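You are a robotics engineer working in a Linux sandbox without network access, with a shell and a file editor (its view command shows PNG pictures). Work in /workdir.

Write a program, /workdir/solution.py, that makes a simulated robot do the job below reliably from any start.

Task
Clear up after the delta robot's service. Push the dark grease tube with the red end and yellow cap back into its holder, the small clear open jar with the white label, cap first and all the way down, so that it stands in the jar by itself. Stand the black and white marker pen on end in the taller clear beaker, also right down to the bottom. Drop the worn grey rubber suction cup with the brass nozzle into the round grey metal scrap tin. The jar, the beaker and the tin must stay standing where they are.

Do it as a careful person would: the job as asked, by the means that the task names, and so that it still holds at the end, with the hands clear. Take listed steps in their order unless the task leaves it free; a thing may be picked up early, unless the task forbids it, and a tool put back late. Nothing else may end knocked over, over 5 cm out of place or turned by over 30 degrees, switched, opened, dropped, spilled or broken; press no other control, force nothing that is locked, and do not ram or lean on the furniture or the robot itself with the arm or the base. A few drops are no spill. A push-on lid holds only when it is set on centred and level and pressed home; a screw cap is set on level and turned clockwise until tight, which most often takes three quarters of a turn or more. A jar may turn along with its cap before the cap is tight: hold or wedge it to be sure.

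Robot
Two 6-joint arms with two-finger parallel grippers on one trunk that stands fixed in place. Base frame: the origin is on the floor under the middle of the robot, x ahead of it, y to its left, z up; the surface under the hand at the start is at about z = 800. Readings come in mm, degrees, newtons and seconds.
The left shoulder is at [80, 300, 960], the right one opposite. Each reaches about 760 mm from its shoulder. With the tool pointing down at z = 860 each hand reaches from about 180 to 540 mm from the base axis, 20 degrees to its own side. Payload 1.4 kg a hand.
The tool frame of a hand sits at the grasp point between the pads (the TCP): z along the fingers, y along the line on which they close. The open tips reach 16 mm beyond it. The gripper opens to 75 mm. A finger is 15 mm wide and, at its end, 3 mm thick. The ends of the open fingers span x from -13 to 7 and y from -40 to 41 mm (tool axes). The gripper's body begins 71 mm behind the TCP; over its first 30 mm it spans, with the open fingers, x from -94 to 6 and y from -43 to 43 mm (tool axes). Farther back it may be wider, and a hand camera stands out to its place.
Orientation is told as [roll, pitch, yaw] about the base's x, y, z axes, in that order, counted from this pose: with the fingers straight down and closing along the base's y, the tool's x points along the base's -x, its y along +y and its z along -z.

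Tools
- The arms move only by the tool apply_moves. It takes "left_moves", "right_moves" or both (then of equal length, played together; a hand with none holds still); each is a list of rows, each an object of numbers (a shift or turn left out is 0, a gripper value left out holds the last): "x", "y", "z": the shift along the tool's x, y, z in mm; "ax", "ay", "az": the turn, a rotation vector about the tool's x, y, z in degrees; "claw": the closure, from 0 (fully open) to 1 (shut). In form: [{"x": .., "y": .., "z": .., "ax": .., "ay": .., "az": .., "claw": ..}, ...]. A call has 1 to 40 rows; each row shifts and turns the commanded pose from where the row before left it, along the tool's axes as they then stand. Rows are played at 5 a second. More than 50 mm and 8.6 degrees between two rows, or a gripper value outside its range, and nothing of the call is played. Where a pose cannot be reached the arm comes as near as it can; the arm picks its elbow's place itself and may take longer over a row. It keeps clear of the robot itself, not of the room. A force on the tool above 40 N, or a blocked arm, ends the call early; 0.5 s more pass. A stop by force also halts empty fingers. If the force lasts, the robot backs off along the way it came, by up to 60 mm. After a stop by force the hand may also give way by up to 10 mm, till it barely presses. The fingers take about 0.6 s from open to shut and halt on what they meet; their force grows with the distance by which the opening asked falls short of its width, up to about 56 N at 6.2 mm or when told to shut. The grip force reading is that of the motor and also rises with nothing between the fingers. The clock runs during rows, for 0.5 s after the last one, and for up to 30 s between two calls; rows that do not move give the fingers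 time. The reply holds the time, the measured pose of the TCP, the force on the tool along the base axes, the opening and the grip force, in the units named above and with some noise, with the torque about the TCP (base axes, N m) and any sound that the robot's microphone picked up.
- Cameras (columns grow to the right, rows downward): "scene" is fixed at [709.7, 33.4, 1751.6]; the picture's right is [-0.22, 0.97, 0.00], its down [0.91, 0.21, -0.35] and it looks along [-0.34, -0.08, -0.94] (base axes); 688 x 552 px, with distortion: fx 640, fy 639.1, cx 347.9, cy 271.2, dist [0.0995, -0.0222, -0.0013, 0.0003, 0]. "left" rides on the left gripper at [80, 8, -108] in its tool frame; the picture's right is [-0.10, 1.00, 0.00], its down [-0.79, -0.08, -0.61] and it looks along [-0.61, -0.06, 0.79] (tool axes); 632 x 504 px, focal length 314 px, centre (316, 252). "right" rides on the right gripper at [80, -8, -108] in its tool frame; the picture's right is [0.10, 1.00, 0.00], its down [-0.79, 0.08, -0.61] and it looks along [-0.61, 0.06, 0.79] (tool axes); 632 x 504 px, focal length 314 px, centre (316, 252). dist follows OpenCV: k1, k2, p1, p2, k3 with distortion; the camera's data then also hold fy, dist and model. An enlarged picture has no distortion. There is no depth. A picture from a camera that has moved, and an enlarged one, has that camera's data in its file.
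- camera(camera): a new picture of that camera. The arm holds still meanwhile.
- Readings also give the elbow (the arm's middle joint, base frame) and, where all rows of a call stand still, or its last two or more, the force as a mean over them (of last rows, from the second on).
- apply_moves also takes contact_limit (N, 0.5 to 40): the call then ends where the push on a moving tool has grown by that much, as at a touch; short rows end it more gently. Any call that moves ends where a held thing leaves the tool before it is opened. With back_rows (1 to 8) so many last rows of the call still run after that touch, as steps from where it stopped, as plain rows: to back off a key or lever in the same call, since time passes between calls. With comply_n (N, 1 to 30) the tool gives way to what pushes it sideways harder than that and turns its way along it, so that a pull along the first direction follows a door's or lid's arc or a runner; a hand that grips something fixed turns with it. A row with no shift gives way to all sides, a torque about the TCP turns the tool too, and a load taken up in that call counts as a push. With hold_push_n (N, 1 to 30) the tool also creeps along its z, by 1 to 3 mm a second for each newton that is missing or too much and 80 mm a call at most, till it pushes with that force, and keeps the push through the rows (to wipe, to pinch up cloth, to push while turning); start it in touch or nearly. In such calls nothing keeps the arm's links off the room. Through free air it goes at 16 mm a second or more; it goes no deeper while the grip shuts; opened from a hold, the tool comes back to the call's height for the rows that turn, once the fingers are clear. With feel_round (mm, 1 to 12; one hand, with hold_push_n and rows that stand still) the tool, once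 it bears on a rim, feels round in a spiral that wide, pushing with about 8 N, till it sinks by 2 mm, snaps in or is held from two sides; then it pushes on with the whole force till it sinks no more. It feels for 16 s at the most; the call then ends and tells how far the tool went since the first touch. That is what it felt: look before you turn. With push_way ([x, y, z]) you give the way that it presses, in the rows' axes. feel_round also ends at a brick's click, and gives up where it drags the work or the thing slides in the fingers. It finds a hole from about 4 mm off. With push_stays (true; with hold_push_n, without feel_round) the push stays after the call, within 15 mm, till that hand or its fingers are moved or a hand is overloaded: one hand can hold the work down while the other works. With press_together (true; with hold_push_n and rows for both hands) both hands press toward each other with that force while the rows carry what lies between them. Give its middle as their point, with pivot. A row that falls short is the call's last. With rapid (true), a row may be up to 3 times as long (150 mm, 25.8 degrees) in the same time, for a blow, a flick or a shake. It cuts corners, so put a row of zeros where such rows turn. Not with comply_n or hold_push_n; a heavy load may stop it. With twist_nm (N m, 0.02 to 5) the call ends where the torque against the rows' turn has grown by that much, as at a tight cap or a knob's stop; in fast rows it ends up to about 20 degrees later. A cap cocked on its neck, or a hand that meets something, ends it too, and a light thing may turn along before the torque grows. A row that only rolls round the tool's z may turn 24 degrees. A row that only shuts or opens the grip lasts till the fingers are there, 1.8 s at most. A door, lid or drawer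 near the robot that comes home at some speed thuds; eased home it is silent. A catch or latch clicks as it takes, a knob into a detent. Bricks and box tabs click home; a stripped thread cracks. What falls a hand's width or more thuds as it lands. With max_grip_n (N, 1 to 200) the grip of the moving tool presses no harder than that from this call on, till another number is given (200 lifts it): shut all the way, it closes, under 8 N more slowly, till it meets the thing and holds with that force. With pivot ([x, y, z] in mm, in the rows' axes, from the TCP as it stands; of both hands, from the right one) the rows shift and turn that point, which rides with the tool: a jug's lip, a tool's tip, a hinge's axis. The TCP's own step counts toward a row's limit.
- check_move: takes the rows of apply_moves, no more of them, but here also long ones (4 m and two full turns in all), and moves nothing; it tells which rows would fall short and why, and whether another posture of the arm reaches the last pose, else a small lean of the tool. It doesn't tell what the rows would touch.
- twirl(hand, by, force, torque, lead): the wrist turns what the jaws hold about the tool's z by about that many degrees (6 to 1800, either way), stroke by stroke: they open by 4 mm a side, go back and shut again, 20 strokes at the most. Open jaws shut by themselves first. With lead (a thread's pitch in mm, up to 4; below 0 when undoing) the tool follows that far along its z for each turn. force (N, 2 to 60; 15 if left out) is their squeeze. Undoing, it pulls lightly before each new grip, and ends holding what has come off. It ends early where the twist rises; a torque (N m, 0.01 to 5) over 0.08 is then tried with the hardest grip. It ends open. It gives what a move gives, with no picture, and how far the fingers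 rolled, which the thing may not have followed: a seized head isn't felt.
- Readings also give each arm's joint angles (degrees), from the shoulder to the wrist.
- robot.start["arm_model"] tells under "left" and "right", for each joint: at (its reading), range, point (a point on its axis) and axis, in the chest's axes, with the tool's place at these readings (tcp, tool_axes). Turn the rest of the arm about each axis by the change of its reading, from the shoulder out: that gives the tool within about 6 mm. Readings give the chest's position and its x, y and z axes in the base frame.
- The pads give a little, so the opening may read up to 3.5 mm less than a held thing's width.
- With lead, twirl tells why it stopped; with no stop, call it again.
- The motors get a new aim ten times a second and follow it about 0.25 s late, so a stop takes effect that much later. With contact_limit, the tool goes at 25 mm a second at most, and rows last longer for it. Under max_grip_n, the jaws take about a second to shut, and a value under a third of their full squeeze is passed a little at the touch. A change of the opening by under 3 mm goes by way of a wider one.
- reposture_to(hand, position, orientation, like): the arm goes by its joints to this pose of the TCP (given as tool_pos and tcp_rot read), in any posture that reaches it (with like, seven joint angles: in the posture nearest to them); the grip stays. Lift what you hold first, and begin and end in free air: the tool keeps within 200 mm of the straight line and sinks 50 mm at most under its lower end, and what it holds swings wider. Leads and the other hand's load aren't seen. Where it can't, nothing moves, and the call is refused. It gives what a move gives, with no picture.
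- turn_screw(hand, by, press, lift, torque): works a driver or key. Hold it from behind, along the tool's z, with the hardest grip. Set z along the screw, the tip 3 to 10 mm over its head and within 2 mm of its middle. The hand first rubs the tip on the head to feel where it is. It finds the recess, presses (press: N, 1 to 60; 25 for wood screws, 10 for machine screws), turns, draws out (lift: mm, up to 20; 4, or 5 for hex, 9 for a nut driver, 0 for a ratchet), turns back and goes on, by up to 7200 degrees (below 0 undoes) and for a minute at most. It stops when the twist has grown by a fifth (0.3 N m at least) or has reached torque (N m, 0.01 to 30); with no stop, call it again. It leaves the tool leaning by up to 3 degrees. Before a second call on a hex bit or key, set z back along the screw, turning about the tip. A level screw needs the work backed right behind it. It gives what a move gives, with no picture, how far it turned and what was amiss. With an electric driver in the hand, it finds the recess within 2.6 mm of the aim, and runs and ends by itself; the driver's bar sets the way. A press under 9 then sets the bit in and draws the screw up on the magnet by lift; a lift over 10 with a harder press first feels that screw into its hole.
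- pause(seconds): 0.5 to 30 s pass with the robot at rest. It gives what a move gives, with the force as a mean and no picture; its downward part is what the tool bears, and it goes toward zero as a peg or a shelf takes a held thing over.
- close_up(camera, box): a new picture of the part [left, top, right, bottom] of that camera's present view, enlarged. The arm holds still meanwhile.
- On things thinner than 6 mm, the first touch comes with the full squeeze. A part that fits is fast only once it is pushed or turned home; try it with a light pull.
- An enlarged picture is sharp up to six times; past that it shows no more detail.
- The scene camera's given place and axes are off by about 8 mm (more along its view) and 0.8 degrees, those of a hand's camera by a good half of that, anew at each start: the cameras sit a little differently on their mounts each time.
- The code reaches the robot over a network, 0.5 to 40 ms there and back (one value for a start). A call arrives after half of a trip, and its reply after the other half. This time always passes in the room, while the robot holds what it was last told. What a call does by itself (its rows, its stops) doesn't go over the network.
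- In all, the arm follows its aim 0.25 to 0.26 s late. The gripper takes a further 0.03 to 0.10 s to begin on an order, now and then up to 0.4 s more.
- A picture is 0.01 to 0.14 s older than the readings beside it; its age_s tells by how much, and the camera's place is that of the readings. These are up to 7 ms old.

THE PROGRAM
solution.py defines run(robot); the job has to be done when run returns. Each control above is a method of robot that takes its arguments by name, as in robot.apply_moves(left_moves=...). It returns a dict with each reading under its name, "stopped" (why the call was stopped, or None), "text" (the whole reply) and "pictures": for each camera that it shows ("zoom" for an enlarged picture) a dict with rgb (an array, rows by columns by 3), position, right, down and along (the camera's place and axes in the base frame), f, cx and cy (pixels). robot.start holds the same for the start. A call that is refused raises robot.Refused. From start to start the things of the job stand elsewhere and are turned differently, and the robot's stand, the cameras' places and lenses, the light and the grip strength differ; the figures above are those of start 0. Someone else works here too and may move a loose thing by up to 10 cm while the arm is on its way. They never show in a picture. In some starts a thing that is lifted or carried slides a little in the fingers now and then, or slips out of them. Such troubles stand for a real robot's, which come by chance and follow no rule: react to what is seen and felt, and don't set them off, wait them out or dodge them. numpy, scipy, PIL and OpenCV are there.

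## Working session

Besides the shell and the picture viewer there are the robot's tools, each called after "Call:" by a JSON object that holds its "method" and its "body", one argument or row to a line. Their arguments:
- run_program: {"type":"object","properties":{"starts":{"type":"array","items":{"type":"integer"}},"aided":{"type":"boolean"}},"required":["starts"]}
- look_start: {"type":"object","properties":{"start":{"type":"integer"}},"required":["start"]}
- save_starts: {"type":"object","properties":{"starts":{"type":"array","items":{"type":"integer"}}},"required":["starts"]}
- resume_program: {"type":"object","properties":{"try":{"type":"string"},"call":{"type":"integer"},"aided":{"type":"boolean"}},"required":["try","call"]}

Start 0 reads:
time: 0.0
left_tool_pos: [398.3, 301.4, 884.9]
left_tcp_rot: [0.4, -0.4, -0.3]
left_force: [0.3, -0.7, 0.7]
left_moment: [0.0, 0.0, 0.01]
left_finger_gap: 75.1
left_finger_force: 0.1
left_joint angles: [0.0, 26.6, 0.0, 93.3, 59.7, 90.4, -0.2]
left_elbow: [198.0, 300.0, 1196.2]
right_tool_pos: [396.9, -299.4, 884.1]
right_tcp_rot: [-0.3, 0.0, 0.6]
right_force: [-0.4, -0.1, -0.1]
right_moment: [-0.04, 0.01, 0.01]
right_finger_gap: 75.1
right_finger_force: 0.1
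right_joint angles: [0.3, 26.8, 0.0, 93.3, 59.9, 90.3, -0.3]
right_elbow: [198.8, -299.1, 1196.1]
chest position: [-0.0, -0.0, 960.1]
chest axes: [[1.0, 0.0, 0.0], [0.0, 1.0, 0.0], [0.0, 0.0, 1.0]]
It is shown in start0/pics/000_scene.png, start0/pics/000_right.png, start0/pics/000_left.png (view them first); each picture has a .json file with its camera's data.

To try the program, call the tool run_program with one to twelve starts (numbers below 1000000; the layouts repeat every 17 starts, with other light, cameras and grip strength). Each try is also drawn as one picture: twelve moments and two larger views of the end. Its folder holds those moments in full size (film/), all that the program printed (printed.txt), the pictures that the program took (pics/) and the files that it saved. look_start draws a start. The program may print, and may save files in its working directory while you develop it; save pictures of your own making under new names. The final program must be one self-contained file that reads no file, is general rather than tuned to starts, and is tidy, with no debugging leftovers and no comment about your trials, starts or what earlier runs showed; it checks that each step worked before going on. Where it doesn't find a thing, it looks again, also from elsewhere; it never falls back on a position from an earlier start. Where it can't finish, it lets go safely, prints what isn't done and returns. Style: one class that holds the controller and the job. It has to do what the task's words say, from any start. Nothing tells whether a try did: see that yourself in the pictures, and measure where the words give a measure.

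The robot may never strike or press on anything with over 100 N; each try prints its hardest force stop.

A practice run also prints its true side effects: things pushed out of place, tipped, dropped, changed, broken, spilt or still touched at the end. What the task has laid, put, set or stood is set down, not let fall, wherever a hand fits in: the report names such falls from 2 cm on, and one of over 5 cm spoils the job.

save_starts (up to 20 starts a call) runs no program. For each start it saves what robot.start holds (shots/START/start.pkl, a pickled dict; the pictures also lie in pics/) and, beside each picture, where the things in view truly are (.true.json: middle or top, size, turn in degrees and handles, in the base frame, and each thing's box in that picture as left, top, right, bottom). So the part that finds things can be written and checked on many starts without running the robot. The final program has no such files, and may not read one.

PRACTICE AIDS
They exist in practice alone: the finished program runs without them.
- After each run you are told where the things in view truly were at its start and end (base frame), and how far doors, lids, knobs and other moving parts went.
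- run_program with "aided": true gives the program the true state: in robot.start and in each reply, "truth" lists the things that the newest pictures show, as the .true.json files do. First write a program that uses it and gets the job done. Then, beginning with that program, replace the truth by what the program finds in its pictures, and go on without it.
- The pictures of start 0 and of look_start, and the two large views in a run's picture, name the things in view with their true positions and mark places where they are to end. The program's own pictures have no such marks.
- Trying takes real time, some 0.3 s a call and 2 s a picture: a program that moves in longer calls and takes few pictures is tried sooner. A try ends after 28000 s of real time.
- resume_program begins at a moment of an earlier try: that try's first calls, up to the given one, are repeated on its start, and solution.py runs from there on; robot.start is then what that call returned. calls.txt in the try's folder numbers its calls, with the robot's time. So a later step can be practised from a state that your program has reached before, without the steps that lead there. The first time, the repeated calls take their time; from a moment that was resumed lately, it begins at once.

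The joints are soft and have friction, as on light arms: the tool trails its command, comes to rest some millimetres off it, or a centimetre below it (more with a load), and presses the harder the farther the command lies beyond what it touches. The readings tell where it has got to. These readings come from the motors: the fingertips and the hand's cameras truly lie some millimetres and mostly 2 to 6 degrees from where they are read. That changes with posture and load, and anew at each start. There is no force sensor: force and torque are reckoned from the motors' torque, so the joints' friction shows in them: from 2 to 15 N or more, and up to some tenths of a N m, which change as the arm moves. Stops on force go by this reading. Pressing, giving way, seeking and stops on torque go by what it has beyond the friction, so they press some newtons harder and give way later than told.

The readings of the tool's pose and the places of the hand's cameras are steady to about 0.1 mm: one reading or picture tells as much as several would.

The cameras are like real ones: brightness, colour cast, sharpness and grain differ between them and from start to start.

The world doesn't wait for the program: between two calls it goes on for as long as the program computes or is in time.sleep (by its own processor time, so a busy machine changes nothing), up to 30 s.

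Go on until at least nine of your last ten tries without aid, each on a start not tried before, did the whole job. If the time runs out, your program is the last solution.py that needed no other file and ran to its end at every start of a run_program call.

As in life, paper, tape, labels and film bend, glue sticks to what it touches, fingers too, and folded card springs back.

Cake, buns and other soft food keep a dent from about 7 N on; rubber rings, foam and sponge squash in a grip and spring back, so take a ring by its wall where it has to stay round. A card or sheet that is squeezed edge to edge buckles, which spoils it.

```bash
cd /workdir; ls -laR . | head -50; cat start0/pics/*.json; nproc; free -g; python3 -c "import cv2, scipy, numpy; print(cv2.__version__, scipy.__version__, numpy.__version__)"
```

```text
.:
total 16
drwxr-xr-x  4 agent agent 4096 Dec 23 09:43 .
drwxr-xr-x 22 root  root  4096 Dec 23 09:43 ..
drwxr-xr-x  2 agent agent 4096 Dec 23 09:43 pics
drwxr-xr-x  3 agent agent 4096 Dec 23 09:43 start0

./pics:
total 8
drwxr-xr-x 2 agent agent 4096 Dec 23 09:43 .
drwxr-xr-x 4 agent agent 4096 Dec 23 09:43 ..

./start0:
total 12
drwxr-xr-x 3 agent agent 4096 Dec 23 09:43 .
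drwxr-xr-x 4 agent agent 4096 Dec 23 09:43 ..
drwxr-xr-x 2 agent agent 4096 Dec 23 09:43 pics

./start0/pics:
total 1300
drwxr-xr-x 2 agent agent   4096 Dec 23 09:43 .
drwxr-xr-x 3 agent agent   4096 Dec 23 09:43 ..
-rw-r--r-- 1 agent agent    196 Jan  1  1970 000_left.json
-rw-r--r-- 1 agent agent 342131 Jan  1  1970 000_left.png
-rw-r--r-- 1 agent agent    196 Jan  1  1970 000_right.json
-rw-r--r-- 1 agent agent 462643 Jan  1  1970 000_right.png
-rw-r--r-- 1 agent agent    274 Jan  1  1970 000_scene.json
-rw-r--r-- 1 agent agent 501939 Jan  1  1970 000_scene.png
{"position": [317.5, 308.3, 992.3], "right": [0.1007, 0.9949, 0.0088], "down": [0.7827, -0.0847, 0.6166], "along": [0.6142, -0.0553, -0.7872], "f": 314.3, "cx": 316.0, "cy": 252.0, "age_s": 0.024}{"position": [316.9, -307.9, 992.2], "right": [-0.1089, 0.9941, -0.0058], "down": [0.7866, 0.0898, 0.6108], "along": [0.6077, 0.062, -0.7917], "f": 314.3, "cx": 316.0, "cy": 252.0, "age_s": 0.036}{"position": [709.7, 33.4, 1751.6], "right": [-0.2237, 0.9746, 0.0], "down": [0.9125, 0.2095, -0.3515], "along": [-0.3426, -0.0786, -0.9362], "f": 640.0, "cx": 347.9, "cy": 271.2, "fy": 639.1, "dist": [0.0995, -0.0222, -0.0013, 0.0003, 0], "model": "radial", "age_s": 0.059}2
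               total        used        free      shared  buff/cache   available
Mem:               3           0           3           0           0           3
Swap:              0           0           0
4.12.0 1.16.1 2.3.5
```

View /workdir/start0/pics/000_scene.png

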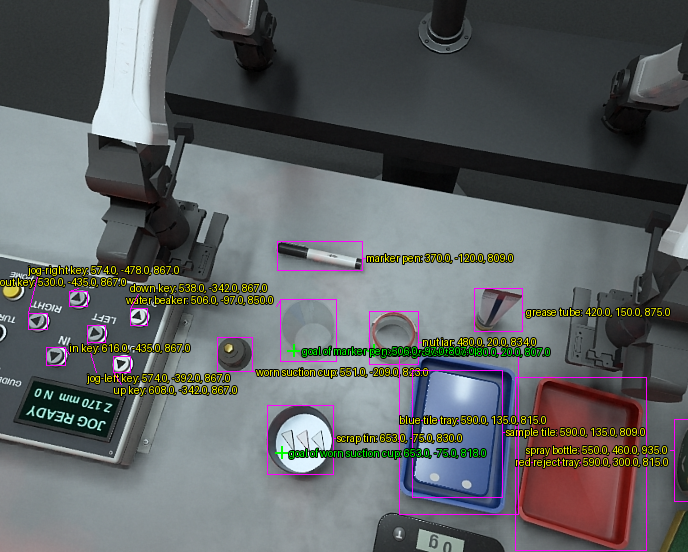

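View /workdir/start0/pics/000_right.png

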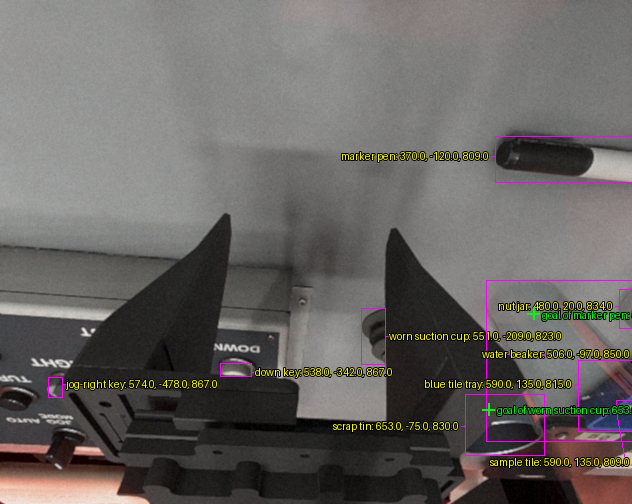

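View /workdir/start0/pics/000_left.png

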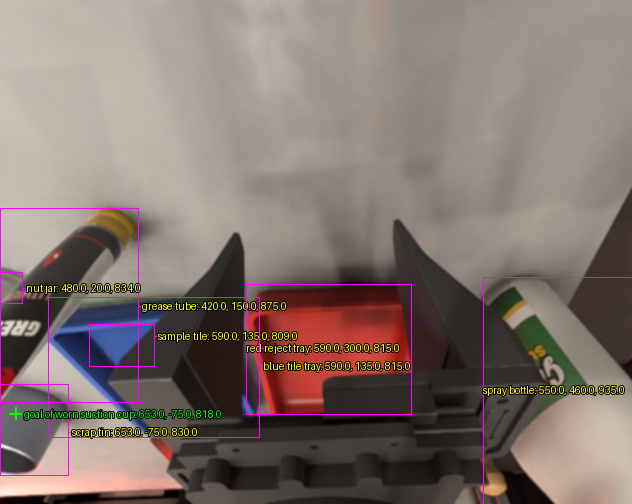

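Call:
{"method": "save_starts", "body": {
  "starts": [0,1,2,3,4,5,6,7,8,9,10,11,12,13,14,15,16]
}}

```text
shots/0: start.pkl, pics/000_scene.true.json, pics/000_right.true.json, pics/000_left.true.json
shots/1: start.pkl, pics/000_scene.true.json, pics/000_right.true.json, pics/000_left.true.json
shots/2: start.pkl, pics/000_scene.true.json, pics/000_right.true.json, pics/000_left.true.json
shots/3: start.pkl, pics/000_scene.true.json, pics/000_right.true.json, pics/000_left.true.json
shots/4: start.pkl, pics/000_scene.true.json, pics/000_right.true.json, pics/000_left.true.json
shots/5: start.pkl, pics/000_scene.true.json, pics/000_right.true.json, pics/000_left.true.json
shots/6: start.pkl, pics/000_scene.true.json, pics/000_right.true.json, pics/000_left.true.json
shots/7: start.pkl, pics/000_scene.true.json, pics/000_right.true.json, pics/000_left.true.json
shots/8: start.pkl, pics/000_scene.true.json, pics/000_right.true.json, pics/000_left.true.json
shots/9: start.pkl, pics/000_scene.true.json, pics/000_right.true.json, pics/000_left.true.json
shots/10: start.pkl, pics/000_scene.true.json, pics/000_right.true.json, pics/000_left.true.json
shots/11: start.pkl, pics/000_scene.true.json, pics/000_right.true.json, pics/000_left.true.json
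shots/12: start.pkl, pics/000_scene.true.json, pics/000_right.true.json, pics/000_left.true.json
shots/13: start.pkl, pics/000_scene.true.json, pics/000_right.true.json, pics/000_left.true.json
shots/14: start.pkl, pics/000_scene.true.json, pics/000_right.true.json, pics/000_left.true.json
shots/15: start.pkl, pics/000_scene.true.json, pics/000_right.true.json, pics/000_left.true.json
shots/16: start.pkl, pics/000_scene.true.json, pics/000_right.true.json, pics/000_left.true.json
```

```bash
cd /workdir; ls shots/0/pics; cat shots/0/pics/000_scene.true.json; python3 -c "
import pickle,pprint
d=pickle.load(open('shots/0/start.pkl','rb'))
for k,v in d.items():
    if k=='pictures':
        for c,p in v.items(): print(c,{a:(b if a!='rgb' else b.shape) for a,b in p.items()})
    else: print(k); pprint.pprint(v,width=200)
"
```

```text
000_left.json
000_left.png
000_left.true.json
000_right.json
000_right.png
000_right.true.json
000_scene.json
000_scene.png
000_scene.true.json
{"time_s": 0.0, "things": [{"name": "grease tube", "centre": [420.0, 150.0, 875.0], "size": [48.0, 31.0, 150.0], "yaw": -90.0, "tilt": 0, "foot_top_z": [800.0, 950.0], "box": [474, 288, 522, 331]}, {"name": "nut jar", "centre": [480.0, 20.0, 834.0], "size": [72.0, 72.0, 68.0], "yaw": -90.0, "tilt": 0, "foot_top_z": [800.0, 868.0], "box": [369, 311, 418, 364]}, {"name": "worn suction cup", "centre": [551.0, -209.0, 823.0], "size": [52.0, 52.0, 46.0], "yaw": 54.0, "tilt": 0, "foot_top_z": [800.0, 846.0], "box": [217, 337, 252, 371]}, {"name": "scrap tin", "centre": [653.0, -75.0, 830.0], "size": [90.0, 88.0, 60.0], "yaw": -160.0, "tilt": 0, "foot_top_z": [800.0, 860.0], "box": [267, 405, 333, 474]}, {"name": "marker pen", "centre": [370.0, -120.0, 809.0], "size": [135.0, 20.0, 18.0], "yaw": -90.0, "tilt":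 0, "foot_top_z": [800.0, 818.0], "box": [277, 241, 362, 270]}, {"name": "water beaker", "centre": [506.0, -97.0, 850.0], "size": [76.0, 74.0, 100.0], "yaw": 136.0, "tilt": 0, "foot_top_z": [800.0, 900.0], "box": [280, 299, 336, 361]}, {"name": "down key", "centre": [538.0, -342.0, 867.0], "handles": [[538.0, -342.0, 872.0]], "moves": "slides", "axis": [0.0, 0.0, -1.0], "now": -0.0, "shut_open": [0.0, 4.0], "box": [130, 308, 147, 325]}, {"name": "out key", "centre": [530.0, -435.0, 867.0], "handles": [[530.0, -435.0, 872.0]], "moves": "slides", "axis": [0.0, 0.0, -1.0], "now": -0.0, "shut_open": [0.0, 4.0], "box": [69, 291, 87, 306]}, {"name": "jog-left key", "centre": [574.0, -392.0, 867.0], "handles": [[574.0, -392.0, 872.0]], "moves": "slides", "axis": [0.0, 0.0, -1.0], "now": -0.0, "shut_open": [0.0, 4.0], "box": [87, 325, 105, 342]}, {"name": "red reject tray", "centre": [590.0, 300.0, 815.0], "size": [135.0, 190.0, 30.0], "yaw": -93.0, "tilt": 0, "foot_top_z": [800.0, 830.0], "box": [515, 377, 646, 550]}, {"name": "up key", "centre": [608.0, -342.0, 867.0], "handles": [[608.0, -342.0, 872.0]], "moves": "slides", "axis": [0.0, 0.0, -1.0], "now": -0.0, "shut_open": [0.0, 4.0], "box": [113, 356, 130, 372]}, {"name": "spray bottle", "centre": [550.0, 460.0, 935.0], "size": [111.0, 58.0, 270.0], "yaw": -10.0, "tilt": 0, "foot_top_z": [800.0, 1070.0], "box": [674, 419, 709, 501]}, {"name": "jog-right key", "centre": [574.0, -478.0, 867.0], "handles": [[574.0, -478.0, 872.0]], "moves": "slides", "axis": [0.0, 0.0, -1.0], "now": -0.0, "shut_open": [0.0, 4.0], "box": [28, 313, 47, 329]}, {"name": "in key", "centre": [616.0, -435.0, 867.0], "handles": [[616.0, -435.0, 872.0]], "moves": "slides", "axis": [0.0, 0.0, -1.0], "now": -0.0, "shut_open": [0.0, 4.0], "box": [46, 347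, 65, 365]}, {"name": "sample tile", "centre": [590.0, 135.0, 809.0], "size": [105.0, 160.0, 11.0], "yaw": -89.0, "tilt": 0, "foot_top_z": [804.0, 815.0], "box": [412, 370, 502, 497]}, {"name": "blue tile tray", "centre": [590.0, 135.0, 815.0], "size": [135.0, 190.0, 30.0], "yaw": -88.0, "tilt": 0, "foot_top_z": [800.0, 830.0], "box": [399, 353, 518, 514]}]}stopped
None
text
('time: 0.0\n'
 'left_tool_pos: [398.3, 301.4, 884.9]\n'
 'left_tcp_rot: [0.4, -0.4, -0.3]\n'
 'left_force: [0.3, -0.7, 0.7]\n'
 'left_moment: [0.0, 0.0, 0.01]\n'
 'left_finger_gap: 75.1\n'
 'left_finger_force: 0.1\n'
 'left_joint angles: [0.0, 26.6, 0.0, 93.3, 59.7, 90.4, -0.2]\n'
 'left_elbow: [198.0, 300.0, 1196.2]\n'
 'right_tool_pos: [396.9, -299.4, 884.1]\n'
 'right_tcp_rot: [-0.3, 0.0, 0.6]\n'
 'right_force: [-0.4, -0.1, -0.1]\n'
 'right_moment: [-0.04, 0.01, 0.01]\n'
 'right_finger_gap: 75.1\n'
 'right_finger_force: 0.1\n'
 'right_joint angles: [0.3, 26.8, 0.0, 93.3, 59.9, 90.3, -0.3]\n'
 'right_elbow: [198.8, -299.1, 1196.1]\n'
 'chest position: [-0.0, -0.0, 960.1]\n'
 'chest axes: [[1.0, 0.0, 0.0], [0.0, 1.0, 0.0], [0.0, 0.0, 1.0]]')
time
0.0
left_tool_pos
[398.3, 301.4, 884.9]
left_tcp_rot
[0.4, -0.4, -0.3]
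left_force
[0.3, -0.7, 0.7]
left_moment
[0.0, 0.0, 0.01]
left_finger_gap
75.1
left_finger_force
0.1
left_joint angles
[0.0, 26.6, 0.0, 93.3, 59.7, 90.4, -0.2]
left_elbow
[198.0, 300.0, 1196.2]
right_tool_pos
[396.9, -299.4, 884.1]
right_tcp_rot
[-0.3, 0.0, 0.6]
right_force
[-0.4, -0.1, -0.1]
right_moment
[-0.04, 0.01, 0.01]
right_finger_gap
75.1
right_finger_force
0.1
right_joint angles
[0.3, 26.8, 0.0, 93.3, 59.9, 90.3, -0.3]
right_elbow
[198.8, -299.1, 1196.1]
chest position
[-0.0, -0.0, 960.1]
chest axes
[[1.0, 0.0, 0.0], [0.0, 1.0, 0.0], [0.0, 0.0, 1.0]]
scene {'position': array([ 709.7,   33.4, 1751.6]), 'right': array([-0.2237,  0.9746,  0.    ]), 'down': array([ 0.9125,  0.2095, -0.3515]), 'along': array([-0.3426, -0.0786, -0.9362]), 'f': 640.0, 'cx': 347.9, 'cy': 271.2, 'fy': 639.1, 'dist': array([ 0.0995, -0.0222, -0.0013,  0.0003,  0.    ]), 'model': 'radial', 'age_s': 0.059, 'rgb': (552, 688, 3)}
right {'position': array([ 316.9, -307.9,  992.2]), 'right': array([-0.1089,  0.9941, -0.0058]), 'down': array([0.7866, 0.0898, 0.6108]), 'along': array([ 0.6077,  0.062 , -0.7917]), 'f': 314.3, 'cx': 316.0, 'cy': 252.0, 'age_s': 0.036, 'rgb': (504, 632, 3)}
left {'position': array([317.5, 308.3, 992.3]), 'right': array([0.1007, 0.9949, 0.0088]), 'down': array([ 0.7827, -0.0847,  0.6166]), 'along': array([ 0.6142, -0.0553, -0.7872]), 'f': 314.3, 'cx': 316.0, 'cy': 252.0, 'age_s': 0.024, 'rgb': (504, 632, 3)}
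arm_model
{'left': {'at': [0.03, 26.6, 0.0, 93.33, 59.67, 90.44, -0.23],
          'axis': [[0.0, 0.0, -1.0], [0.0005, 1.0, 0.0], [0.0, 0.0, 0.0], [0.0005, 1.0, 0.0], [0.0005, 1.0, 0.0], [1.0, -0.0005, 0.0069], [-0.0069, -0.0077, 0.9999]],
          'point': [[60.0, 300.0, -40.9], [80.0, 300.0, 0.0], [80.0, 300.0, 0.0], [198.2, 299.9, 236.0], [440.5, 299.8, 165.8], [480.5, 299.8, 92.1], [441.2, 300.1, 56.5]],
          'range': [[-148.0, 173.0], [-88.0, 118.0], [0.0, 0.0], [2.0, 175.0], [-88.0, 88.0], [2.0, 178.0], [-118.0, 118.0]],
          'slides': [False, False, False, False, False, False, False],
          'tcp': [398.1, 301.3, -74.8],
          'tool_axes': [[-1.0, 0.0045, -0.0069], [0.0045, 1.0, 0.0077], [0.0069, 0.0077, -0.9999]]},
 'right': {'at': [0.31, 26.85, 0.0, 93.31, 59.88, 90.35, -0.29],
           'axis': [[0.0, 0.0, 1.0], [-0.0053, 1.0, 0.0], [0.0, 0.0, 0.0], [-0.0053, 1.0, 0.0], [-0.0053, 1.0, 0.0], [-1.0, -0.0053, 0.0008], [-0.0007, -0.0061, -1.0]],
           'point': [[60.0, -300.0, -40.9], [80.0, -299.9, 0.0], [80.0, -299.9, 0.0], [199.2, -299.2, 235.5], [441.2, -297.9, 164.3], [480.6, -297.8, 90.3], [441.1, -298.2, 55.0]],
           'range': [[-148.0, 173.0], [-88.0, 118.0], [0.0, 0.0], [2.0, 175.0], [-88.0, 88.0], [2.0, 178.0], [-118.0, 118.0]],
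           'slides': [False, False, False, False, False, False, False],
           'tcp': [397.0, -299.4, -75.9],
           'tool_axes': [[-0.9999, -0.0104, 0.0008], [-0.0104, 0.9999, -0.0061], [-0.0007, -0.0061, -1.0]]}}
```

```bash
cd /workdir; mkdir -p tmp; python3 -c "
from PIL import Image
import numpy as np
for k in range(3):
    W=Image.new('RGB',(688*3,552*2))
    for i in range(6):
        s=k*6+i
        if s>16: break
        W.paste(Image.open(f'shots/{s}/pics/000_scene.png'),((i%3)*688,(i//3)*552))
    W.save(f'tmp/m{k}.png')
"; pip list 2>/dev/null
```

```text
(no output)
```

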